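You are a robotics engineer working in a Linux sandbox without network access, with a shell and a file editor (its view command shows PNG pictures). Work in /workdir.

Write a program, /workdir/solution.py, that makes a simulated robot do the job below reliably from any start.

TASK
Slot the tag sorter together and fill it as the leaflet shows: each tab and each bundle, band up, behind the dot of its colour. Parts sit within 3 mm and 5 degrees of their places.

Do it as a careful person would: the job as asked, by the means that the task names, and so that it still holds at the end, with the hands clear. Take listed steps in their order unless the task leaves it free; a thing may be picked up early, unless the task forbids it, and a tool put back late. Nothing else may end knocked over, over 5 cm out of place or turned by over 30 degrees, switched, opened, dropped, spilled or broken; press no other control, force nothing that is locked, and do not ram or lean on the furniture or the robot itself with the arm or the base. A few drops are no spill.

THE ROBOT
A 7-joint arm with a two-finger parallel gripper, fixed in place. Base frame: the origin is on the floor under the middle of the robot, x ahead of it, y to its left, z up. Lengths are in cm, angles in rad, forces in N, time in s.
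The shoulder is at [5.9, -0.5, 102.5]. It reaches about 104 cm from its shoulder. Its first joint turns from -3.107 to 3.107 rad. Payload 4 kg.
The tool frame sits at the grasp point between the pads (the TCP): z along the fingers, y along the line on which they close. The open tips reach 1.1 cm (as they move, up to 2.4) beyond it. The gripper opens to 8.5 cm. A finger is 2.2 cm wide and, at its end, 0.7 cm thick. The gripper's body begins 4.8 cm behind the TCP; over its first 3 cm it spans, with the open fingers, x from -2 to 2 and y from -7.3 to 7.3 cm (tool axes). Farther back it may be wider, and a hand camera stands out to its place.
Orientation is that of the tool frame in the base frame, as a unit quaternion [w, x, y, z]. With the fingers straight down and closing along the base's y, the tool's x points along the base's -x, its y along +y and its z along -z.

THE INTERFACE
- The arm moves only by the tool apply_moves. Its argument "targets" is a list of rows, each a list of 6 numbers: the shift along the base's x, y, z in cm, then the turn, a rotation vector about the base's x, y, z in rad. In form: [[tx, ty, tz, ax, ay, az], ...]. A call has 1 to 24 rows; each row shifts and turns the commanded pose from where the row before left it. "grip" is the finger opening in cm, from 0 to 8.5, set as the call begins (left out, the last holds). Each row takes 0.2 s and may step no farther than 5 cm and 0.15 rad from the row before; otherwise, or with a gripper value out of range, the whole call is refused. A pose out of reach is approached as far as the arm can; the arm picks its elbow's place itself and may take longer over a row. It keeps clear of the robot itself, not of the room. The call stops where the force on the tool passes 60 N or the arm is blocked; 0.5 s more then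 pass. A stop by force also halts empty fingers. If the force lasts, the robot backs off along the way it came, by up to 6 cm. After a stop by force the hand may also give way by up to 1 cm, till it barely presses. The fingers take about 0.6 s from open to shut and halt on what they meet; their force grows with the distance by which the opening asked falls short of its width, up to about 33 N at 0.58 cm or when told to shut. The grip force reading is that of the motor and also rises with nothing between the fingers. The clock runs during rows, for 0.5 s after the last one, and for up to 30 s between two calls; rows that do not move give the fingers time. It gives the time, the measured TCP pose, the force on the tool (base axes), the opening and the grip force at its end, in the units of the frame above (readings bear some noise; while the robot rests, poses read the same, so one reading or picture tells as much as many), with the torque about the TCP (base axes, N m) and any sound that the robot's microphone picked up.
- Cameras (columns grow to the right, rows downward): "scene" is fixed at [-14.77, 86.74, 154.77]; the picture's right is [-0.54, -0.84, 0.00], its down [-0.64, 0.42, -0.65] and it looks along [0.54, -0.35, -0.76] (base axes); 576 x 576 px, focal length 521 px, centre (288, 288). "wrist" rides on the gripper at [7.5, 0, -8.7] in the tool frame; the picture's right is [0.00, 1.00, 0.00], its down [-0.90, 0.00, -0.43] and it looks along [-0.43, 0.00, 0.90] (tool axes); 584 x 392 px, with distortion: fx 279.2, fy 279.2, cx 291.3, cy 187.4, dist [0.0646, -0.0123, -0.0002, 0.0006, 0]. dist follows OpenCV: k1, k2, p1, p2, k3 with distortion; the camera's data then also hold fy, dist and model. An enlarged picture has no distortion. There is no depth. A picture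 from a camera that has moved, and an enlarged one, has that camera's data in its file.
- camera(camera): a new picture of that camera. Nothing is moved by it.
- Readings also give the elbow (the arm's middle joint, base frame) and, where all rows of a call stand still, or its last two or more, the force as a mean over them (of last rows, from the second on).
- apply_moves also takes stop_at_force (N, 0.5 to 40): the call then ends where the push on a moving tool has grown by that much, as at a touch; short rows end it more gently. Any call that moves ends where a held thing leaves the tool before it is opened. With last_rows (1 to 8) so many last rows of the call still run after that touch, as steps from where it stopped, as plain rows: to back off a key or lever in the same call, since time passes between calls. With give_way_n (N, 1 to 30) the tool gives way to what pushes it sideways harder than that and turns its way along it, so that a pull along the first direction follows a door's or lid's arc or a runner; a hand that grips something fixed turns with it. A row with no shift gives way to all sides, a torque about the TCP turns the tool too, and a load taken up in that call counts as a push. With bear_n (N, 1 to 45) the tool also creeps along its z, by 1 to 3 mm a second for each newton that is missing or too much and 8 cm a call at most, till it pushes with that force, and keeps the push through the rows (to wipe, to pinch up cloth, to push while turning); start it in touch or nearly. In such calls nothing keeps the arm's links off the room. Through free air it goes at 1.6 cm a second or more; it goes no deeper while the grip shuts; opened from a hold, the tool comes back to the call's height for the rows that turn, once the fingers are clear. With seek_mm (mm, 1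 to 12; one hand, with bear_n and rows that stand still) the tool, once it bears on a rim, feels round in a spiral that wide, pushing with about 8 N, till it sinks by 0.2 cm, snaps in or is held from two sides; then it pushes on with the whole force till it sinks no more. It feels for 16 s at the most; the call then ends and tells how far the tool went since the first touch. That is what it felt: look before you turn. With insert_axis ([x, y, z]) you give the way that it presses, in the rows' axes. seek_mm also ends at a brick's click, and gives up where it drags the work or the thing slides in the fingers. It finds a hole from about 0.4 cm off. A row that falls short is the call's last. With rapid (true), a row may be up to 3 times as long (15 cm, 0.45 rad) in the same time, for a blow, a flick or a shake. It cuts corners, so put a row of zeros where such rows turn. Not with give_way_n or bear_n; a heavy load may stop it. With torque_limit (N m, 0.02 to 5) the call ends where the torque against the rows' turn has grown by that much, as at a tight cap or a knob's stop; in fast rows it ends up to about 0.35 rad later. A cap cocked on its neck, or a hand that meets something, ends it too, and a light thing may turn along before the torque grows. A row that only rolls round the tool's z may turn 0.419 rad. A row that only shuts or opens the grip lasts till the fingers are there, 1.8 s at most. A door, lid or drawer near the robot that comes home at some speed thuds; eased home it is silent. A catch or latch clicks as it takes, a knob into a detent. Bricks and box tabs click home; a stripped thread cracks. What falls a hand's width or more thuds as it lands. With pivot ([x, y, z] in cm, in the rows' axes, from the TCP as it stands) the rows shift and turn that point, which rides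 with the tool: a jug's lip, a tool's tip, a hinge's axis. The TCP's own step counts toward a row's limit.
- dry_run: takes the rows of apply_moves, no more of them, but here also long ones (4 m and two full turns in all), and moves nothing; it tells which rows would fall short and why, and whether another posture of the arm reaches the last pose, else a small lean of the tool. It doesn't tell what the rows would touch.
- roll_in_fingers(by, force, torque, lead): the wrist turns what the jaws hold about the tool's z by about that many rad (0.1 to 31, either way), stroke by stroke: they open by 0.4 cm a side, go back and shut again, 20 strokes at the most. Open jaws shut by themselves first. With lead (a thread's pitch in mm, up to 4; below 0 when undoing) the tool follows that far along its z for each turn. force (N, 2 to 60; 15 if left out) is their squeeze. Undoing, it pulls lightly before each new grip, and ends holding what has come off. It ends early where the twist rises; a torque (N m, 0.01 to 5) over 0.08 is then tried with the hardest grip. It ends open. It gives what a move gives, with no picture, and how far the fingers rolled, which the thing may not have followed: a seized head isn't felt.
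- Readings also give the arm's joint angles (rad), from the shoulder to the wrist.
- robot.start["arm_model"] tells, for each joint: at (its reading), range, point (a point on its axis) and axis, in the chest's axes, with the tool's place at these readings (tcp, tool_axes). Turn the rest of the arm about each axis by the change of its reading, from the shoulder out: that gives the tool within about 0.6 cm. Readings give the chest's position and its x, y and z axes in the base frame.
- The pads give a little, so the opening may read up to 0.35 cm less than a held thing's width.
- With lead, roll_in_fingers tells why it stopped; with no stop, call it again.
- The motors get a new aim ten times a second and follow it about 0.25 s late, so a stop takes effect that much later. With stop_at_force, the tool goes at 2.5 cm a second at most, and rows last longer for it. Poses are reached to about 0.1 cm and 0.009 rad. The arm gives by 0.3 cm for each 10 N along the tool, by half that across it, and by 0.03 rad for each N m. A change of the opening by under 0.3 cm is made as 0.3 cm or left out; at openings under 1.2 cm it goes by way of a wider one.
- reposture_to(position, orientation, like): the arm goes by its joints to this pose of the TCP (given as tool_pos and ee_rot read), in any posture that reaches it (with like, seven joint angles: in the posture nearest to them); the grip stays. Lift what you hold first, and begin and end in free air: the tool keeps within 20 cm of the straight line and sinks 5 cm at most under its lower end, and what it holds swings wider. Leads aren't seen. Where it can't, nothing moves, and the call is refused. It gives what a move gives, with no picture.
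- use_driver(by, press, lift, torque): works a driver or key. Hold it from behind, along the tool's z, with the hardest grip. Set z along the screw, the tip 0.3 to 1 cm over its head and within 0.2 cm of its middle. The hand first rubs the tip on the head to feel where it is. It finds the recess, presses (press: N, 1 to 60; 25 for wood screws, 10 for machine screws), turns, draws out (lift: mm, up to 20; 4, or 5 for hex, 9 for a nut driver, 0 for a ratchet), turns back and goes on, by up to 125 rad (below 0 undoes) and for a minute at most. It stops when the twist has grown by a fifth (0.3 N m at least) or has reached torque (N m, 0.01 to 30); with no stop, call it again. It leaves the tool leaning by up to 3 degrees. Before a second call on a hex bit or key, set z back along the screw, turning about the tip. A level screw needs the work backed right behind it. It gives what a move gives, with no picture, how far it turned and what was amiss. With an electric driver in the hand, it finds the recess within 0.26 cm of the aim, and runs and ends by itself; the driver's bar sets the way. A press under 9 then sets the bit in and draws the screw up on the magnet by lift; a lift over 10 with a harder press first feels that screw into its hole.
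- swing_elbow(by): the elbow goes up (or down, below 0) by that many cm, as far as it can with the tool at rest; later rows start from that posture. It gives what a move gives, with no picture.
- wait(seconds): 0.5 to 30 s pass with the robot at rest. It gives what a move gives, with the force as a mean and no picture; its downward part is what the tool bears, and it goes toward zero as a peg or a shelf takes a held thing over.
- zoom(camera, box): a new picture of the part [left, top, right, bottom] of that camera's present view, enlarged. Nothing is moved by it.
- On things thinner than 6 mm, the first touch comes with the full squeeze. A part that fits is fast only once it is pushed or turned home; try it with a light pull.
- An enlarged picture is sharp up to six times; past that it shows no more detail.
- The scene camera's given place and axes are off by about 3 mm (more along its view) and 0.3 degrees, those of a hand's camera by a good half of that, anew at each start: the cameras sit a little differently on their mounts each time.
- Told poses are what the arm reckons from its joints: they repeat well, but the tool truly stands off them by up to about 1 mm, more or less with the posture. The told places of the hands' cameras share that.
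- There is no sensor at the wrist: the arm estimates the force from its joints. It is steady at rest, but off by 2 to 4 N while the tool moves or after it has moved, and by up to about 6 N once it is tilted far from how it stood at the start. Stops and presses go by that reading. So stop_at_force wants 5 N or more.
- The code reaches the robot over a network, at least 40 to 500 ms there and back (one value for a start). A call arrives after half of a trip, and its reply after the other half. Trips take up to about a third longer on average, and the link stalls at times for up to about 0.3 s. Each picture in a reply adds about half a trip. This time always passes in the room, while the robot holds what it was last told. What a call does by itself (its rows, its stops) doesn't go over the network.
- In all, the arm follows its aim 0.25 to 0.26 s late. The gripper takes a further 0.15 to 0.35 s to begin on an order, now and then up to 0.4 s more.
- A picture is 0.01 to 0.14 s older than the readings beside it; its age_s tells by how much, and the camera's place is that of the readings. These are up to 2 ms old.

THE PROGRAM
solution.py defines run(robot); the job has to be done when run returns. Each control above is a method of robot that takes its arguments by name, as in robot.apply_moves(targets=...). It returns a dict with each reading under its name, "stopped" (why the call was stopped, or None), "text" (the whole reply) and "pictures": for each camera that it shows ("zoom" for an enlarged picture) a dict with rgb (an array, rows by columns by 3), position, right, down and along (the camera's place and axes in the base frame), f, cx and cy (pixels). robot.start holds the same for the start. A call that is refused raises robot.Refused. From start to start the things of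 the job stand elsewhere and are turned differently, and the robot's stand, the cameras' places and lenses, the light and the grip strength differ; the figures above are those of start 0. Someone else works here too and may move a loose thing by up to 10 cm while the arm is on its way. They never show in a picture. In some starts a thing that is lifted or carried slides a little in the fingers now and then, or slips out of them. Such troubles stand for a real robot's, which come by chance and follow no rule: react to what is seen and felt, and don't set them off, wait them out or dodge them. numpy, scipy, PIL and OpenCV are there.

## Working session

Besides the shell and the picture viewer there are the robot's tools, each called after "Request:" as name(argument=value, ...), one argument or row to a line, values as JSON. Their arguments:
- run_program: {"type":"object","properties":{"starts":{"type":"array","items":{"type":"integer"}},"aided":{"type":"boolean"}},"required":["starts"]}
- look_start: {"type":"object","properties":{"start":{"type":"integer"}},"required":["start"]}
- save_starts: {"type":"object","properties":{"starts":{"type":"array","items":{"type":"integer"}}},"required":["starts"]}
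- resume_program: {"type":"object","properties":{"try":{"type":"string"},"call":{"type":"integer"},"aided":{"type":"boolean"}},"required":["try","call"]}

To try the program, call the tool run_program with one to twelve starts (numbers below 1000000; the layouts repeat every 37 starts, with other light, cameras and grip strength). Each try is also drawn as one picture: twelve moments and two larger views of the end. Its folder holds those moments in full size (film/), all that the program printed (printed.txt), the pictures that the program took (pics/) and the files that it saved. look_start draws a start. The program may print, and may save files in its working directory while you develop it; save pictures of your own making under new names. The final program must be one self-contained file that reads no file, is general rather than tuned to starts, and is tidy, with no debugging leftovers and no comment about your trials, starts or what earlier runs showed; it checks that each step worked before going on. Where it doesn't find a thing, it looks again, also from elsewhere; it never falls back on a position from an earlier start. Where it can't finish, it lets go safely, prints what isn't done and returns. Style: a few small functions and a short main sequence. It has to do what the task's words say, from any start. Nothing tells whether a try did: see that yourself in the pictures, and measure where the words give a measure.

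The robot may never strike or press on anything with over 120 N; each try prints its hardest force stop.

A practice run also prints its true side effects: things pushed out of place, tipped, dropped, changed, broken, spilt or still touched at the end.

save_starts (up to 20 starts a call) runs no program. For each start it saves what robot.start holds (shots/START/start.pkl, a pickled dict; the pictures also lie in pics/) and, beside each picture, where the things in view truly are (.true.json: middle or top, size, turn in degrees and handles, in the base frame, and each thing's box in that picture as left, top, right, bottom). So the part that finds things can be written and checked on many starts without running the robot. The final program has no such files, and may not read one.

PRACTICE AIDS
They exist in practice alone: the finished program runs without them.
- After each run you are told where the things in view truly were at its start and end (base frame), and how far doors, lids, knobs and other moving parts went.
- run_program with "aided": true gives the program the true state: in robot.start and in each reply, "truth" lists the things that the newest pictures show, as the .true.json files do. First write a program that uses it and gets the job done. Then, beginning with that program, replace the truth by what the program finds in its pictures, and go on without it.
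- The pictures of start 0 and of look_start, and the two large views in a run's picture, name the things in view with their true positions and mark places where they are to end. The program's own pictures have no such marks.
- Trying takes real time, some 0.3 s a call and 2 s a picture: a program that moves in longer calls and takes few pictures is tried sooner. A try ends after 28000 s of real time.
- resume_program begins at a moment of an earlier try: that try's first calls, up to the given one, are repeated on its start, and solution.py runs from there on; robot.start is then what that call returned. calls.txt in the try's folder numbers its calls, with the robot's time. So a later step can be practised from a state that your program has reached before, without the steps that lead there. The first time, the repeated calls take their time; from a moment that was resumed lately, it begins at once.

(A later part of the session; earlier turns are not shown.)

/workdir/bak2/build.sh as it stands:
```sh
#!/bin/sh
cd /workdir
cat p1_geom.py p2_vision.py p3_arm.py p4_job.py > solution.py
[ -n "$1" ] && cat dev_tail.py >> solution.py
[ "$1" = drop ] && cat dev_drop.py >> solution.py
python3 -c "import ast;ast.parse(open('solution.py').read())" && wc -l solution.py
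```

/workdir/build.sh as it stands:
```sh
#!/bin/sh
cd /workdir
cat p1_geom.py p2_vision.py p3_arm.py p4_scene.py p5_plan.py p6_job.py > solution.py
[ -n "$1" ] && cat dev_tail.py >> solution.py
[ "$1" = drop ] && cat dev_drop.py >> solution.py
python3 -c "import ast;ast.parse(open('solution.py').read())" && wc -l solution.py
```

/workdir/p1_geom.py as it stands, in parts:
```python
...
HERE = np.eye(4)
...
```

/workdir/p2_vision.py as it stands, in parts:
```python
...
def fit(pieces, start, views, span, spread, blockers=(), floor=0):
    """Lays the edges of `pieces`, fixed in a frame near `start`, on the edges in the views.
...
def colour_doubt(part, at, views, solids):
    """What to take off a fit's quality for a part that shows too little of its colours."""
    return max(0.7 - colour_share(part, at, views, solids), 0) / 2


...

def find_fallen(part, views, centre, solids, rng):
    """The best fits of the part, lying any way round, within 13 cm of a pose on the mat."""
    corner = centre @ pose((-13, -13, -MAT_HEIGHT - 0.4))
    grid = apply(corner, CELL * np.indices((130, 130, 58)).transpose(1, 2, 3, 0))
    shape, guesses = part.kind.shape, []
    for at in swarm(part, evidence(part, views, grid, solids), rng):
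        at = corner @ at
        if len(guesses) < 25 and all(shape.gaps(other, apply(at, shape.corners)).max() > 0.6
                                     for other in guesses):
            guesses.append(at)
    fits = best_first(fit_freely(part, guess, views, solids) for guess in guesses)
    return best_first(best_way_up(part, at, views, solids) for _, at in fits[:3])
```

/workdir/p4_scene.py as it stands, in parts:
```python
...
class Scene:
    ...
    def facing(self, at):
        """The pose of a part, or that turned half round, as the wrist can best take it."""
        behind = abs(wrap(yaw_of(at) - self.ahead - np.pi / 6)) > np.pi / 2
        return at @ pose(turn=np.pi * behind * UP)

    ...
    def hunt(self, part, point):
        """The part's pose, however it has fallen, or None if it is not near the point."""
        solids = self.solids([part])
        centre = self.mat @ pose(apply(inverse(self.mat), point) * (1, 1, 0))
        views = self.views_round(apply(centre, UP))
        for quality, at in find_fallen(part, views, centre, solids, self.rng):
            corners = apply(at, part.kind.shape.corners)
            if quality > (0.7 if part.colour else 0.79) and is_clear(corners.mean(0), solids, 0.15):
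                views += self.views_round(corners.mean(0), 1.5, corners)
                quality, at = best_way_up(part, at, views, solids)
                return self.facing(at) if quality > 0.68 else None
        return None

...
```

```bash
cd /workdir && python3 - <<'EOF'
s=open('p2_vision.py').read()
old='''def find_fallen(part, views, centre, solids, rng):'''
new='''def quality_by_views(part, at, views, solids):
    """How well the part fits a typical view alone: each camera is a little off its told place."""
    span, spread = np.repeat([0.2, 0], 3), np.repeat([0.15, 1e-4], 3)
    fits = [fit([(part.kind.shape, HERE)], at, [view], span, spread, solids) for view in views]
    return np.median([quality for _, quality in fits]) - colour_doubt(part, at, views, solids)


def find_fallen(part, views, centre, solids, rng):'''
assert s.count(old)==1; open('p2_vision.py','w').write(s.replace(old,new))
s=open('p4_scene.py').read()
old='''                return self.facing(at) if quality > 0.68 else None
        return None'''
new='''                sure = quality > 0.68 or quality_by_views(part, at, views, solids) > 0.8
                return self.facing(at) if sure else None
        return None'''
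assert s.count(old)==1; open('p4_scene.py','w').write(s.replace(old,new))
EOF
for r in runs/02[789]_* runs/03[0-6]_*; do grep -h "slipped" $r/printed.txt | sed 's/:.*//' | awk '{print $NF}'; done | sort | uniq -c; cat runs/036_start94/printed.txt; cat p5_plan.py; sed -n 1,140p p1_geom.py
```

```text
      7 bundle
      9 divider
      2 tab
      1 wall
wall: it slipped out of the fingers
divider: it slipped out of the fingers
divider: it slipped out of the fingers
Stopped: the divider is not to be found
Stopped: the divider is not to be found
Stopped: the divider is not to be found
Not in place: divider, blue tab, yellow tab, red tab, green tab, purple tab, blue bundle, yellow bundle, red bundle, green bundle, purple bundle


# ---------------------------------------------------------------- planning

def clearance(scene, part, tool, grasp):
    """How near the hand, open at `tool` and then shutting, comes to anything."""
    axis = apply(tool, np.outer((0, -12, -24), UP))
    others = [(shape, at) for shape, at in scene.solids([part]) + scene.stands
              if shape.distance(at, axis) < 14]
    gap = room(hand_at(tool, grasp.opening), [*others, part.body])
    if gap > 0 and others:
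        gap = min(gap, room(gripper_at(tool, grasp.width), others) + 0.2)
    return gap


def way_to(scene, tool):
    """Poses that lead from high over `tool` down to it, at last along the fingers."""
    arm, before = scene.arm, tool @ pose(-APPROACH * UP)
    high = raised(before, scene.overhead + 9 - before[2, 3])
    return [arm.leaned(arm.neutral(high[:3, 3])), arm.leaned(high), before, tool]


def top_grasps(scene, part):
    """Grasps of the part's top that are in reach, as (cost, pose to tip it to, grasp)."""
    kind, shape = part.kind, part.kind.shape
    foot = apply(part.at, shape.foot + 0.6 * UP)
    lean = np.degrees(np.arcsin(part.at[2, 1]))
    rolls = np.arange(-6, 6.5, 0.5) if abs(lean) < 8 else [lean]
    entry = raised(scene.goal(part), kind.entry + 0.6)
    styles = ((0, kind.depth, kind.opening), (8, kind.depth, shape.thickness + 0.9),
              (16, 0.7 * kind.depth, shape.thickness + 0.9))
    for roll, pitch, (price, depth, opening) in itertools.product(rolls, range(-28, 29, 2), styles):
        tipped = turned_about(part.at, foot, np.radians(roll - lean) * part.at[:3, 0])
        tool = top_grasp(HERE, depth, np.radians(pitch))
        stretch = max(scene.arm.stretch(at @ tool) for at in (tipped @ pose(2 * UP), entry))
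        cost = (price + 3 * abs(roll) + 0.15 * abs(pitch) + 4 * max(stretch - EASY_REACH, 0)
                + 100 * max(stretch - REACH + 0.1, 0))
        if stretch < REACH + 0.3:
            yield cost, tipped, Grasp(inverse(tool), shape.thickness, opening)


def plan_grasp(scene, part):
    """The pose to tip the part to and the grasp to seat it with; None if it must be stood up."""
    if part.at[2, 2] < 0.6:
        return None
    floor = scene.floor(part)
    for _, tipped, grasp in cheapest_first(top_grasps(scene, part)):
        tool = tipped @ inverse(grasp.hold)
        if grasp.lowest(tool) > floor + 0.3 and clearance(scene, part, tool, grasp) > 0.15:
            return (tipped, grasp) if is_upright(part.at) or scene.arm.reaches([tool]) else None
    return None


def regrasps(scene, part, at):
    """Ways to take the part, turning it to `at`, and put it down better: (cost, grasp, rest)."""
    arm, shape, floor = scene.arm, part.kind.shape, scene.floor(part)
    for area, hold, width in pinches(shape):
        tool = at @ inverse(hold)
        across = 2 * np.abs(apply(inverse(tool) @ part.at, shape.corners)[:, 1]).max()
        grasp = Grasp(hold, width, across + 1, across - width)
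        if (tool[2, 2] > -0.3 or across > WIDEST or arm.stretch(tool) > REACH - 0.5
                or grasp.lowest(tool) < floor - 0.1):
            continue
        cost = (2 * (1 + tool[2, 2]) ** 2 + 0.2 * arm.twist(tool) - min(area, 2) ** 0.5
                + 0.1 * np.linalg.norm(apply(hold, shape.middle) - UP) + scene.rng.uniform(0, 0.2))
        for rest in rests(shape):
            down = scene.mat @ rest @ inverse(hold)
            gap, lying = grasp.lowest(down) - scene.mat[2, 3], 1 - rest[2, 2]
            if down[2, 2] < -0.2 and gap > 0.6 - 1.6 * lying:
                price = 2 * (1 + down[2, 2]) ** 2 + 3 * lying
                yield cost + price, grasp, raised(rest, max(0.4 - gap, 0.4 * lying))


def next_grasp(scene, part, at):
    """About where the hand will be when it takes the part from `at`, as (tool, opening)."""
    if at[2, 2] < 0.5:
        tips = pose(at[:3, 3] - at[:3, 2], np.arctan2(*-at[1::-1, 2]) * UP)
        return top_grasp(tips, 0, -0.8), part.kind.shape.length + 1
    tools = [top_grasp(scene.facing(at), part.kind.depth, pitch) for pitch in (0, 0.4, -0.4)]
    return min(tools, key=lambda tool: max(scene.arm.stretch(tool), 71)), part.kind.opening


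def spots(scene, rest):
    """Where a part may stand behind the sorter, or lie across a rack, as (pose, margin)."""
    if rest[2, 2] < 0.5:
        return [(frame(at[:3, 3], scene.mat[:3, :3]) @ rest, 0.3)
                for shape, at in scene.stands if shape is DIVIDER.stand]
    return [(scene.mat @ pose((x, y, 0), k * np.pi / 12 * UP) @ rest, 1.5)
            for x, y, k in itertools.product(range(-30, 31, 6), (8, 11, 14), range(24))]


def free_spot(scene, part, grasp, rest):
    """The handiest spot where there is room to put the part down and to take it again."""
    arm, solids, found = scene.arm, scene.solids([part]), []
    for at, margin in spots(scene, rest):
        tool, (after, opening) = at @ inverse(grasp.hold), next_grasp(scene, part, at)
        if max(arm.stretch(tool), arm.stretch(after)) < EASY_REACH:
            cost = (arm.twist(tool) + arm.twist(after) + arm.excess(at[:3, 3]) / 5
                    + scene.rng.uniform(0, 0.3))
            found.append((cost, at, margin, tool, after, opening))
    roomy = ((at, tool) for _, at, margin, tool, after, opening in cheapest_first(found)
             if room([(part.kind.shape, at), *hand_at(tool, grasp.opening)],
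                     solids + scene.stands) > margin and room(hand_at(after, opening), solids) > 1)
    return next((at for at, tool in itertools.islice(roomy, 8)
                 if arm.reaches(way_to(scene, tool))), None)


def plan_regrasp(scene, part):
    """The pose that gripping turns the part to, the grasp, and the pose to put it down in."""
    for skew, margin in ((0, 0.22), (0.3, 0.1), (-0.3, 0.1), (0.6, 0.1), (-0.6, 0.1)):
        at, tried = turned_about(part.at, part.middle, skew * UP), set()
        for _, grasp, rest in cheapest_first(regrasps(scene, part, at)):
            tool, way = at @ inverse(grasp.hold), np.r_[grasp.hold[:3, :3], rest[:3, :3]].tobytes()
            if way not in tried and clearance(scene, part, tool, grasp) > margin:
                tried.add(way)
                if scene.arm.reaches(way_to(scene, tool)):
                    spot = free_spot(scene, part, grasp, rest)
                    if spot is not None:
                        return at, grasp, spot
    return None


def slides(scene, part, others):
    """Shifts that would take a fallen part to nearer or more open ground, as (cost, shift)."""
    for k, length in itertools.product(range(16), (3, 6)):
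        shift = length * (scene.mat @ pose(turn=k * np.pi / 8 * UP))[:3, 0]
        gaps = [room([(part.kind.shape, pose(shift * share) @ part.at)], others)
                for share in (0.25, 0.5, 0.75, 1)]
        x, y, _ = apply(inverse(scene.mat), part.middle + shift)
        if min(gaps) > -0.15 and abs(x) < 36 and -9.5 < y < 16:
            cost = scene.arm.excess(part.middle + shift) / 2 - min(gaps[-1], 2.5) - length / 10
            yield cost + scene.rng.uniform(0, 0.6), shift


def plan_push(scene, part):
    """Where to put the shut fingers beside a fallen part, and where to push it to."""
    arm, others = scene.arm, scene.solids([part]) + scene.stands
    shifts = [shift for _, shift in cheapest_first(slides(scene, part, others))]
    levels = np.arange(scene.floor(part) + 0.2, part.middle[2] + 1, 0.3)
    sides, turns, gaps = (0, 1.5, -1.5, 3, -3, 4, -4), np.radians((0, 90, 45, -45)), (1.7, 1.2)
    for side, shift, turn, level, gap in itertools.product(sides, shifts, turns, levels, gaps):
        line = ((*part.middle[:2], level) + side * np.cross(UP, unit(shift))
                + np.outer(np.arange(-8, 0, 0.1), unit(shift)))
        start = line[np.argmax(part.kind.shape.gaps(part.at, line) < gap)]
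        way = [arm.leaned(arm.neutral(tips) @ pose(-TIP * UP, turn * UP))
               for tips in np.linspace(start, start + shift + 0.5 * gap * unit(shift), 6)]
        way = [raised(tool, level - bottom(gripper_at(tool, 0))) for tool in way]
        if (room(hand_at(way[0], 0), [part.body]) > 0.15
                and any(room(gripper_at(tool, 0), [part.body]) < -0.1 for tool in way[:4])
                and all(room(hand_at(tool, 0), others) > 0.1 for tool in way)):
            return way[0], way[-1]
    raise Trouble("the fingers cannot get at it")
"""Slots the tag sorter together and fills it: walls, dividers, tabs, bundles.

Poses are 4x4 matrices, lengths cm. A part's frame sits in the middle of its
top face, x along its length, y through its thickness, z up. The sorter's frame
sits in the middle of the base's top face, with the dots on its -y side.
"""
import itertools
from contextlib import suppress
from dataclasses import dataclass
from functools import cached_property, lru_cache

import cv2
import numpy as np
from scipy.ndimage import gaussian_filter
from scipy.optimize import least_squares
from scipy.spatial.transform import Rotation

UP = np.array([0.0, 0.0, 1.0])
COLOURS = ("blue", "yellow", "red", "green", "purple")
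# Log chroma (red against green, red and green against blue) of what is in view.
CHROMA = {"blue": (-0.45, -0.66), "yellow": (0.16, 0.98), "red": (0.8, 0.48),
          "green": (-0.62, 0.12), "purple": (0.28, -0.42), "wood": (0.2, 0.42),
          "pale": (0.08, 0.29), "grey": (-0.05, 0.06), "cloth": (-0.28, -0.2)}
NEUTRAL = (0.0, 0.08)   # the median chroma of a wide view
FAINT = 0.12        # contrast of a faint edge
PITCH = 6.6         # from pocket to pocket
GROOVE = 1.9        # from the base's middle line to a groove
DOTS = np.array([[PITCH * k, -3.6, 0.0] for k in range(-2, 3)])
BASE_HEIGHT = 1.8
MAT_HEIGHT = 0.6
LOWEST_TABLE = 55
CELL = 0.2          # of the grid on which a fallen part is looked for
TIP = 2.4           # from the TCP to the shut fingertips
APPROACH = 3.5      # the last stretch to a part, along the fingers
FULLY_OPEN = 8.5
WIDEST = 7.2        # that the fingers can take
WRIST = 30.95       # from the TCP back to the wrist
REACH = 73.2        # from the shoulder to the wrist of the stretched arm
EASY_REACH = 72.0
OUTSTRETCHED = 48   # from the shoulder to a hand that is well clear of the body
TRIES = 12          # at one part, in one round
ROUNDS = 3          # through the leaflet
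PATIENCE = 4000     # seconds, after which no new try is begun


class Trouble(Exception):
    """A step did not work out."""


# ---------------------------------------------------------------- geometry

def pose(shift=(0, 0, 0), turn=(0, 0, 0)):
    return frame(shift, Rotation.from_rotvec(np.array(turn, float)).as_matrix())


def frame(origin, axes):
    matrix = np.eye(4)
    matrix[:3, :3], matrix[:3, 3] = axes, origin
    return matrix


def inverse(matrix):
    return frame(-matrix[:3, :3].T @ matrix[:3, 3], matrix[:3, :3].T)


def apply(matrix, points):
    return np.asarray(points, float) @ matrix[:3, :3].T + matrix[:3, 3]


def unit(vector):
    return vector / np.linalg.norm(vector, axis=-1, keepdims=True)


def turn_of(matrix):
    return Rotation.from_matrix(matrix[:3, :3]).as_rotvec()


def offset(start, end):
    """The three shifts and three turns that lead from one pose to another, in its own axes."""
    between = inverse(start) @ end
    return np.r_[between[:3, 3], turn_of(between)]


def yaw_of(matrix):
    return np.arctan2(matrix[1, 0], matrix[0, 0])


def wrap(angle):
    return (angle + np.pi) % (2 * np.pi) - np.pi


def raised(matrix, height):
    return pose(height * UP) @ matrix


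def is_upright(at):
    return at[2, 2] > 0.98


def cheapest_first(items):
    return sorted(items, key=lambda item: item[0])


def best_first(items):
    return cheapest_first(items)[::-1]


def turned_about(matrix, point, turn):
    return pose(point, turn) @ pose(-np.asarray(point)) @ matrix


HERE = np.eye(4)
DOWNWARD = pose(turn=(np.pi, 0, 0))
MOUNT = frame((7.5, 0, -8.7), [[0, -0.9028, -0.43], [1, 0, 0], [0, -0.43, 0.9028]])
CLEAR_RAY = unit(np.array([0, -0.26, 1]))   # of the hand camera: well clear of the fingers


class Shape:
    """A flat part: an outline in x and z, drawn out along y, with its edges as sample points."""

    def __init__(self, length, thickness, height, notches=(), marks=()):
        self.length, self.thickness, self.height = length, thickness, height
        self.notches = np.array(notches)
        x, y = length / 2, thickness / 2
        outline = [(x, 0), (x, -height), (-x, -height), (-x, 0)]
        for n in notches:
            outline += [(n - 0.43, 0), (n - 0.23, -0.2), (n - 0.23, -2.2),
                        (n + 0.23, -2.2), (n + 0.23, -0.2), (n + 0.43, 0)]
        edges = [((a, -y, b), (a, y, b)) for a, b in outline]
        for (a, b), (c, d) in zip(outline, outline[1:] + outline[:1]):
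            edges += [((a, side, b), (c, side, d)) for side in (-y, y)]
        points, tangents, marked = [], [], []
        for index, (start, end) in enumerate(np.array(edges + list(marks), float)):
            size = np.linalg.norm(end - start)
            count = int(2.5 + size / 0.4)
            points += [start + (end - start) * (k + 1) / (count + 1) for k in range(count)]
            tangents += [(end - start) / size] * count
            marked += [index >= len(edges)] * count
        self.points, self.tangents, self.marked = map(np.array, (points, tangents, marked))
        self.foot, self.middle = -height * UP, -height / 2 * UP
```

```bash
cd /workdir && ./build.sh dev && python3 -m py_compile solution.py
```

```text
1759 solution.py
```

Request:
run_program(
  starts=[94],
)

```text
start 94: the program ran to its end; ended at 4066 s after 2695 calls; force stops 0; side effects: none; picture: runs/037_start94/film.png
truly, at the start (base frame, cm): long wall middle [39.9, 59.1, 77.1], turned -45.0 degrees; long wall middle [42.8, 61.9, 77.1], turned -45.0 degrees; divider middle [10.0, 64.2, 77.4], turned -45.0 degrees; divider middle [3.9, 70.4, 77.4], turned -45.0 degrees; divider middle [13.1, 67.3, 77.4], turned -45.0 degrees; divider middle [7.0, 73.5, 77.4], turned -45.0 degrees; divider middle [16.2, 70.4, 77.4], turned -45.0 degrees; divider middle [10.1, 76.6, 77.4], turned -45.0 degrees; blue size tab middle [34.4, 42.2, 76.2], turned -165.0 degrees; blue tag bundle middle [55.4, 26.7, 79.1], turned -45.0 degrees; yellow size tab middle [18.2, 58.0, 76.2], turned 167.0 degrees; yellow tag bundle middle [59.4, 30.7, 79.1], turned -45.0 degrees; red size tab middle [36.8, 37.5, 76.6], turned -45.0 degrees; red tag bundle middle [51.5, 22.8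, 79.1], turned -45.0 degrees; green size tab middle [23.0, 51.3, 76.6], turned -45.0 degrees; green tag bundle middle [49.3, 32.8, 79.1], turned -45.0 degrees
truly, at the end (base frame, cm): long wall middle [33.3, 53.0, 78.1], turned -45.0 degrees; long wall middle [36.0, 55.6, 78.1], turned -45.0 degrees; divider middle [56.4, 42.2, 77.4], turned -135.0 degrees; divider middle [27.6, 61.3, 79.2], turned -135.0 degrees; divider middle [41.6, 47.3, 79.2], turned -135.0 degrees; divider middle [36.9, 51.9, 79.2], turned -135.0 degrees; divider middle [46.2, 42.6, 79.2], turned -135.0 degrees; yellow size tab middle [28.6, 57.6, 80.8], turned 135.0 degrees; yellow tag bundle middle [30.5, 59.4, 80.9], turned -44.0 degrees; red size tab middle [32.9, 53.3, 80.8], turned -46.0 degrees; red tag bundle middle [34.4, 53.9, 80.9], turned -51.0 degrees; green size tab middle [37.9, 48.3, 80.8], turned -45.0 degrees; green tag bundle middle [39.3, 49.7, 80.9], turned -45.0 degrees; purple size tab middle [42.5, 43.6, 80.8], turned -45.0 degrees; purple tag bundle middle [43.9, 44.9, 80.9], turned -45.0 degrees; folded blue t-shirt middle [72.1, 22.4, 77.0], turned -44.0 degrees
solution.py:1729: RuntimeWarning: invalid value encountered in arccos
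  _log('REGRASP w %.1f open %.1f skew %.1f tilt %.0f->%.0f twist %.1f->%.1f' % (g.width, g.opening, np.linalg.norm(offset(at, p.at)[3:]), np.degrees(np.arccos(-t[2, 2])), np.degrees(np.arccos(-d[2, 2])), s.arm.twist(t), s.arm.twist(d)), 'area %.2f' % [a for a, h, _ in pinches(p.kind.shape) if h is g.hold][0], 'to', _where(s, p, spot))
divider: it jams in its seat
divider: it jams in its seat
divider: it jams in its seat
divider: it jams in its seat
divider: it slipped out of the fingers
divider: it jams in its seat
divider: it jams in its seat
divider: it jams in its seat
divider: it jams in its seat
divider: it jams in its seat
divider: it jams in its seat
Stopped: gave up on the divider
divider: it jams in its seat
Stopped: gave up on the divider
Not in place: divider, purple tab, purple bundle
```

```bash
cd /workdir && grep -n -v "trim\|fit track\|fit see_hold" runs/037_start94/log.txt | cut -c1-190 | head -150
```

```text
1:   5.2   FIND_SORTER
2:  27.4   WIDE_VIEWS
3:  53.6   found wal(0.0,8.0,3.2) wal(0.0,12.0,3.2) div(-24.7,-9.4,3.8) div(-24.7,-5.0,3.8) div(-33.4,-9.4,3.8) div(-24.7,-0.7,3.8) div(-33.3,-5.0,3.8) div(-33.3,-0.7,3.8) blu(8.0,-7.8,1.4) 
4:  53.6  mount [ 0.03  0.06 -0.17  0.2   0.03 -0.06] sorter [34.16 53.38 76.3 ] -44.89 ['blue', 'yellow', 'red', 'green', 'purple'] cast [0.08 0.06]
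5:  53.6  INSTALL wall
6:  64.8    fit measure pic 15 [ 0.   -0.04  0.2   0.22 -0.04 -0.15] q 0.78
7:  64.8    fit measure pic 15 [ 0.02  0.    0.01  0.25 -0.47  0.04] q 0.82
8:  72.3    took w 0.4 pitch -0 roll -0.3
12:  82.0      rows ['push_home', 'feel'] stopped in row 9: the force on the tool   left [-0.02  0.01  1.41] F [-1.2, 0.9, 0.3] w 0.4
13:  87.7      rows ['push_home', 'feel'] stopped in row 5: the force on the tool   left [-0.05  0.02  1.02] F [-2.0, 1.2, -0.4] w 0.4
14:  87.7    push True [ 0.05  0.02  0.22  0.09  0.01 -0.11]
16:  93.4      fit confirm pic 17 [-0.05 -0.03 -0.01 -0.02 -0.43 -0.06] q 0.91
17:  93.4  INSTALL wall
18:  99.1    fit measure pic 19 [-0.19  0.08  0.28 -0.6  -0.03  0.02] q 0.77
19:  99.1    fit measure pic 19 [-0.    0.    0.01 -0.07 -0.24  0.05] q 0.80
20: 106.5    took w 0.4 pitch 2 roll -0.0
24: 116.7      rows ['push_home', 'feel'] None  left [0.   0.04 0.72] F [-0.4, -3.2, 8.0] w 0.4
25: 117.5    push True [-0.02  0.04 -0.08 -0.06 -0.31 -0.16]
27: 123.2      fit confirm pic 21 [ 0.02  0.04 -0.01 -0.14 -0.44  0.17] q 0.91
28: 123.2  INSTALL divider
29: 129.2    fit measure pic 23 [-0.01  0.01  0.11  0.11 -0.01 -0.12] q 0.88
30: 129.2    fit measure pic 23 [-0.09  0.    0.01 -0.74 -0.02 -0.08] q 0.82
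31: 136.6    took w 0.4 pitch -0 roll 0.1
35: 150.8      rows ['push_home', 'feel'] None  left [-0.02 -0.    0.7 ] F [-0.7, -2.6, 10.4] w 0.4
36: 151.5    push True [ 0.02 -0.   -0.1   0.21 -0.06 -0.07]
38: 157.4      fit confirm pic 25 [ 0.06  0.    0.    0.14 -0.02  0.14] q 1.00
39: 157.4  INSTALL divider
40: 164.5    fit measure pic 27 [-0.09  0.01  0.09  0.25 -0.01 -0.27] q 0.90
41: 164.5    fit measure pic 27 [-0.   -0.    0.01  0.37 -0.01 -0.01] q 0.90
42: 172.2    took w 0.4 pitch -0 roll 0.0
46: 187.2      rows ['push_home', 'feel'] None  left [-0.05  0.02  0.8 ] F [1.0, -3.1, 11.6] w 0.4
47: 188.1    push True [ 0.03  0.03 -0.   -0.04 -0.05 -0.22]
49: 193.9      fit confirm pic 29 [ 0.01 -0.   -0.    0.07  0.    0.02] q 1.00
50: 193.9  INSTALL divider
51: 200.9    fit measure pic 31 [-0.07 -0.    0.06 -1.05 -0.01 -0.25] q 0.86
52: 200.9    fit measure pic 31 [-0.    0.    0.01  0.25 -0.01  0.07] q 0.82
53: 208.3    took w 0.4 pitch -0 roll 0.0
57: 223.6      rows ['push_home', 'feel'] None  left [-0.01 -0.05  0.76] F [-1.8, -4.9, 12.9] w 0.4
58: 224.4    push True [ 0.02 -0.04 -0.03 -0.01 -0.3  -0.08]
60: 229.9      fit confirm pic 33 [ 0.05  0.01 -0.    0.08 -0.01  0.04] q 1.00
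61: 229.9  INSTALL divider
62: 237.0    fit measure pic 35 [-0.11 -0.05  0.04  0.22  0.   -0.19] q 0.86
63: 237.0    fit measure pic 35 [-0.04  0.    0.01  0.07 -0.01  0.02] q 0.89
64: 245.8    took w 0.4 pitch -0 roll -0.3
68: 260.9      rows ['push_home', 'feel'] None  left [-0.   -0.05  0.77] F [-0.9, -3.9, 10.9] w 0.4
69: 261.6    push True [ 0.01 -0.05 -0.03 -0.01 -0.1   0.  ]
71: 267.1      fit confirm pic 37 [-0.02  0.01 -0.    0.21  0.01  0.21] q 1.00
72: 267.1  INSTALL divider
73: 274.2    fit measure pic 39 [-0.1  -0.05  0.    0.67 -0.03 -0.23] q 0.80
74: 274.2    fit measure pic 39 [-0.   -0.   -0.    0.08 -0.02 -0.01] q 0.78
75: 281.9    took w 0.4 pitch 6 roll -0.2
79: 298.9      rows ['push_home', 'feel'] stopped in row 4: the force on the tool   left [-0.03 -0.03  0.81] F [0.6, 1.2, -0.5] w 0.4
80: 298.9    push True [-0.05 -0.04  0.01 -0.01 -0.18 -0.26]
82: 304.3      fit confirm pic 41 [ 0.03  0.02 -0.    0.29 -0.01  0.01] q 0.95
83: 304.3  INSTALL divider
84: 311.6    fit measure pic 43 [-0.14 -0.14 -0.14  0.13 -0.02 -0.03] q 0.89
85: 311.6    fit measure pic 43 [ 0.   -0.   -0.    0.06 -0.02  0.03] q 0.87
86: 319.0    took w 0.4 pitch 14 roll -0.1
90: 334.5    push True [ 0.    0.01 -0.65  0.1  -0.06  0.16]
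92: 340.3      fit confirm pic 45 [ 0.    0.   -0.   -0.   -0.02  0.27] q 1.00
93: 340.3  INSTALL red tab
94: 347.3    fit measure pic 47 [-0.24  0.02  0.02 -0.16 -0.   -1.29] q 0.71
95: 347.3    fit measure pic 47 [-0.   -0.   -0.    0.03 -0.   -0.09] q 0.67
96: 407.0   HUNT red tab at [12.95 -9.46] pic 59 ->  wide [0.79 0.78 0.78] last [0.65 0.41 0.42 0.39]
97: 407.0   WIDE_VIEWS
99: 440.7   found blu(8.0,-7.8,1.4) yel(-14.5,-8.1,1.4) red(13.0,-9.5,1.7) gre(-6.5,-9.5,1.8) pur(0.0,-9.6,1.7) blu(33.7,-4.0,7.2) yel(33.8,1.7,7.2) red(33.8,-9.5,7.2) gre(25.2,-3.9,7.2) pur
100: 451.9    fit measure pic 69 [-0.08  0.03  0.17  0.25  0.   -2.52] q 0.74
101: 451.9    fit measure pic 69 [ 0.04  0.    0.02  0.07 -0.   -0.06] q 0.77
102: 459.5    took w 0.83 pitch 0 roll -0.0
106: 471.7      rows ['push_home', 'feel'] None  left [-0.02 -0.08  0.69] F [0.2, 0.8, 8.1] w 0.83
107: 472.5    push True [ 0.03 -0.06 -0.1  -0.24 -0.22  0.03]
109: 478.7      fit confirm pic 71 [ 0.1   0.01 -0.   -0.26 -0.    0.16] q 0.95
110: 478.7  INSTALL blue tab
111: 486.7    fit measure pic 73 [ 0.04  0.08  0.15  0.11 -0.    0.74] q 0.88
112: 486.7    fit measure pic 73 [-0.   -0.   -0.    0.23 -0.   -0.07] q 0.88
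113: 494.9    took w 0.83 pitch -14 roll -0.4
117: 509.0      rows ['push_home', 'feel'] None  left [ 0.17 -0.05  0.78] F [1.3, -0.6, 7.1] w 0.83
118: 509.8    push True [ 0.01  0.04  0.07 -0.27 -0.18  0.02]
120: 515.7      fit confirm pic 75 [ 0.04 -0.01 -0.   -0.29 -0.01  0.09] q 0.95
121: 515.7  INSTALL purple tab
122: 521.1    fit measure pic 77 [-0.12 -0.05  0.06  0.07  0.   -0.87] q 0.76
123: 521.1    fit measure pic 77 [ 0.   -0.    0.01  0.72 -0.    0.02] q 0.65
124: 584.5   HUNT purple tab at [-0.  -9.5] pic 89 ->  wide [0.82 0.81 0.81] last [0.62 0.42 0.44 0.44]
125: 584.5   WIDE_VIEWS
127: 617.2   found yel(-14.5,-8.1,1.4) gre(-6.5,-9.5,1.8) pur(0.0,-9.5,1.8) blu(33.7,-3.9,7.2) yel(33.8,1.7,7.2) red(33.7,-9.5,7.2) gre(25.2,-3.9,7.2) pur(25.1,-9.5,7.2)
128: 627.6    fit measure pic 99 [-0.11 -0.06  0.12 -0.1  -0.   -0.57] q 0.71
129: 627.6    fit measure pic 99 [ 0.01  0.    0.01  1.07  0.   -0.14] q 0.72
130: 636.0    took w 0.83 pitch -0 roll 0.1
134: 646.5      rows ['push_home', 'feel'] None  left [-0.02 -0.1   0.63] F [-0.5, -0.2, 8.1] w 0.83
135: 647.3    push True [ 0.03 -0.11 -0.16 -0.26 -0.14 -0.11]
137: 653.1      fit confirm pic 101 [ 0.16  0.   -0.   -0.23 -0.01  0.16] q 0.98
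138: 653.1  INSTALL green tab
139: 658.7    fit measure pic 103 [-0.11 -0.06  0.07 -0.03  0.   -0.74] q 0.78
140: 658.7    fit measure pic 103 [-0.   -0.   -0.    0.18  0.   -0.1 ] q 0.75
141: 667.3    took w 0.83 pitch 0 roll 0.0
145: 677.5      rows ['push_home', 'feel'] None  left [ 0.01 -0.09  0.64] F [-0.7, 1.2, 7.9] w 0.83
146: 678.2    push True [-0.01 -0.07 -0.11 -0.16 -0.09 -0.13]
148: 684.4      fit confirm pic 105 [ 0.08 -0.04 -0.   -0.2  -0.    0.25] q 0.95
149: 684.4  INSTALL yellow tab
150: 690.9    fit measure pic 107 [-0.04 -0.04  0.04  0.23 -0.01 -0.7 ] q 0.82
151: 690.9    fit measure pic 107 [ 0.   -0.   -0.01  0.36 -0.   -0.03] q 0.82
152: 690.9   NARROW 1.74
153: 703.2    took w 0.83 pitch 0 roll -0.1
157: 714.3      rows ['push_home', 'feel'] None  left [ 0.01 -0.12  0.73] F [2.2, 1.4, 6.5] w 0.83
158: 715.1    push True [-0.   -0.13 -0.06 -0.27  0.12 -0.05]
160: 720.5      fit confirm pic 109 [ 0.06  0.01 -0.   -0.23 -0.01  0.33] q 0.97
161: 720.5  INSTALL purple bundle
162: 727.0    fit measure pic 111 [-0.11  0.03  0.19 -0.28 -0.05 -0.64] q 0.79
163: 727.0    fit measure pic 111 [-0.   -0.   -0.   -0.05 -0.02 -0.03] q 0.80
164: 735.0    took w 2.0 pitch 0 roll -0.2
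168: 750.0      rows ['push_home', 'feel'] stopped in row 13: the force on the tool  left [ 0.06 -0.06  0.8 ] F [-0.9, 1.8, -0.9] w 2.0
169: 750.0    push True [-0.06 -0.06  0.   -0.23 -0.08 -0.1 ]
171: 754.7      fit confirm pic 113 [ 0.03 -0.04 -0.   -0.16 -0.07  0.11] q 0.93
172: 754.7  INSTALL red bundle
173: 760.3    fit measure pic 115 [-0.08  0.03  0.18 -0.09  0.01  0.03] q 0.74
174: 760.3    fit measure pic 115 [ 0.   -0.   -0.   -0.02  0.01  0.04] q 0.78
175: 767.6    took w 2.0 pitch -0 roll 0.0
179: 788.0      rows ['push_home', 'feel'] stopped in row 13: the force on the tool  left [-0.13 -0.    0.94] F [1.4, 1.8, -0.3] w 2.0
180: 788.0    push True [ 0.13 -0.01  0.14  0.18 -0.07  0.18]
182: 793.6      fit confirm pic 117 [ 0.23 -0.05 -0.   -0.1  -0.04  0.61] q 0.96
183: 798.0       fit measure pic 119 [ 0.35  0.1   0.14 -0.52 -0.02  0.57] q 0.83
184: 798.0       fit measure pic 119 [-0.    0.    0.   -0.14 -0.   -0.02] q 0.84
185: 798.0     NOT SEATED red bundle [ 0.35  0.11  0.14 -0.66 -0.03  0.55]
186: 798.0  INSTALL red bundle
187: 803.4    fit measure pic 121 [ 0.02 -0.02 -0.01  0.48  0.02 -0.06] q 0.73
188: 803.4    fit measure pic 121 [ 0.   -0.    0.    0.    0.01 -0.05] q 0.77
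189: 811.4    took w 2.0 pitch 0 roll 0.1
193: 825.0      rows ['push_home', 'feel'] stopped in row 13: the force on the tool  left [ 0.05 -0.01  0.76] F [1.0, 1.8, -0.7] w 2.0
194: 825.0    push True [-0.05 -0.01 -0.04  0.08 -0.02 -0.23]
196: 830.0      fit confirm pic 123 [-0.01 -0.02 -0.   -0.19 -0.    0.11] q 0.87
197: 830.0  INSTALL green bundle
198: 836.0    fit measure pic 125 [-0.08 -0.01  0.16 -1.25  0.02 -1.34] q 0.88
199: 836.0    fit measure pic 125 [-0.01  0.    0.02 -0.22 -0.   -0.04] q 0.89
200: 843.3    took w 2.0 pitch -0 roll 0.0
204: 861.4      rows ['push_home', 'feel'] stopped in row 13: the force on the tool  left [ 0.02 -0.12  0.96] F [-0.3, 0.8, -0.6] w 2.0
205: 865.3     rows ['fit_in', 'push_home'] None  left [-0.13 -0.08  0.51] F [-1.4, 1.9, 5.7] w 2.0
206: 867.6      rows ['push_home', 'feel'] None  left [-0.15 -0.16  0.95] F [-2.4, 3.2, 9.8] w 2.0
207: 868.4    push True [ 0.19 -0.05  0.17 -0.68  0.07  0.11]
209: 873.3      fit confirm pic 127 [ 0.24 -0.22 -0.   -0.12  0.02  0.47] q 0.96
210: 877.7       fit measure pic 129 [ 0.36 -0.05  0.27 -0.54 -0.03  0.86] q 0.80
211: 877.7       fit measure pic 129 [-0.    0.   -0.   -0.06 -0.01 -0.12] q 0.87
212: 877.7     NOT SEATED green bundle [ 0.36 -0.05  0.26 -0.59 -0.05  0.74]
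213: 877.7  INSTALL green bundle
214: 882.9    fit measure pic 131 [-0.01 -0.01 -0.05 -0.13 -0.01 -0.23] q 0.76
215: 882.9    fit measure pic 131 [-0.   -0.   -0.    0.04 -0.01  0.02] q 0.77
216: 890.3    took w 2.0 pitch 0 roll 0.0
220: 906.6      rows ['push_home', 'feel'] None  left [-0.11 -0.02  0.73] F [-0.4, -1.9, 10.6] w 2.0
221: 907.4    push True [ 0.12  0.02 -0.07 -0.15 -0.07 -0.18]
223: 912.8      fit confirm pic 133 [ 0.18 -0.05 -0.   -0.17  0.03  0.17] q 0.96
224: 917.3       fit measure pic 135 [ 0.32  0.06  0.12 -0.49 -0.01  0.14] q 0.80
```

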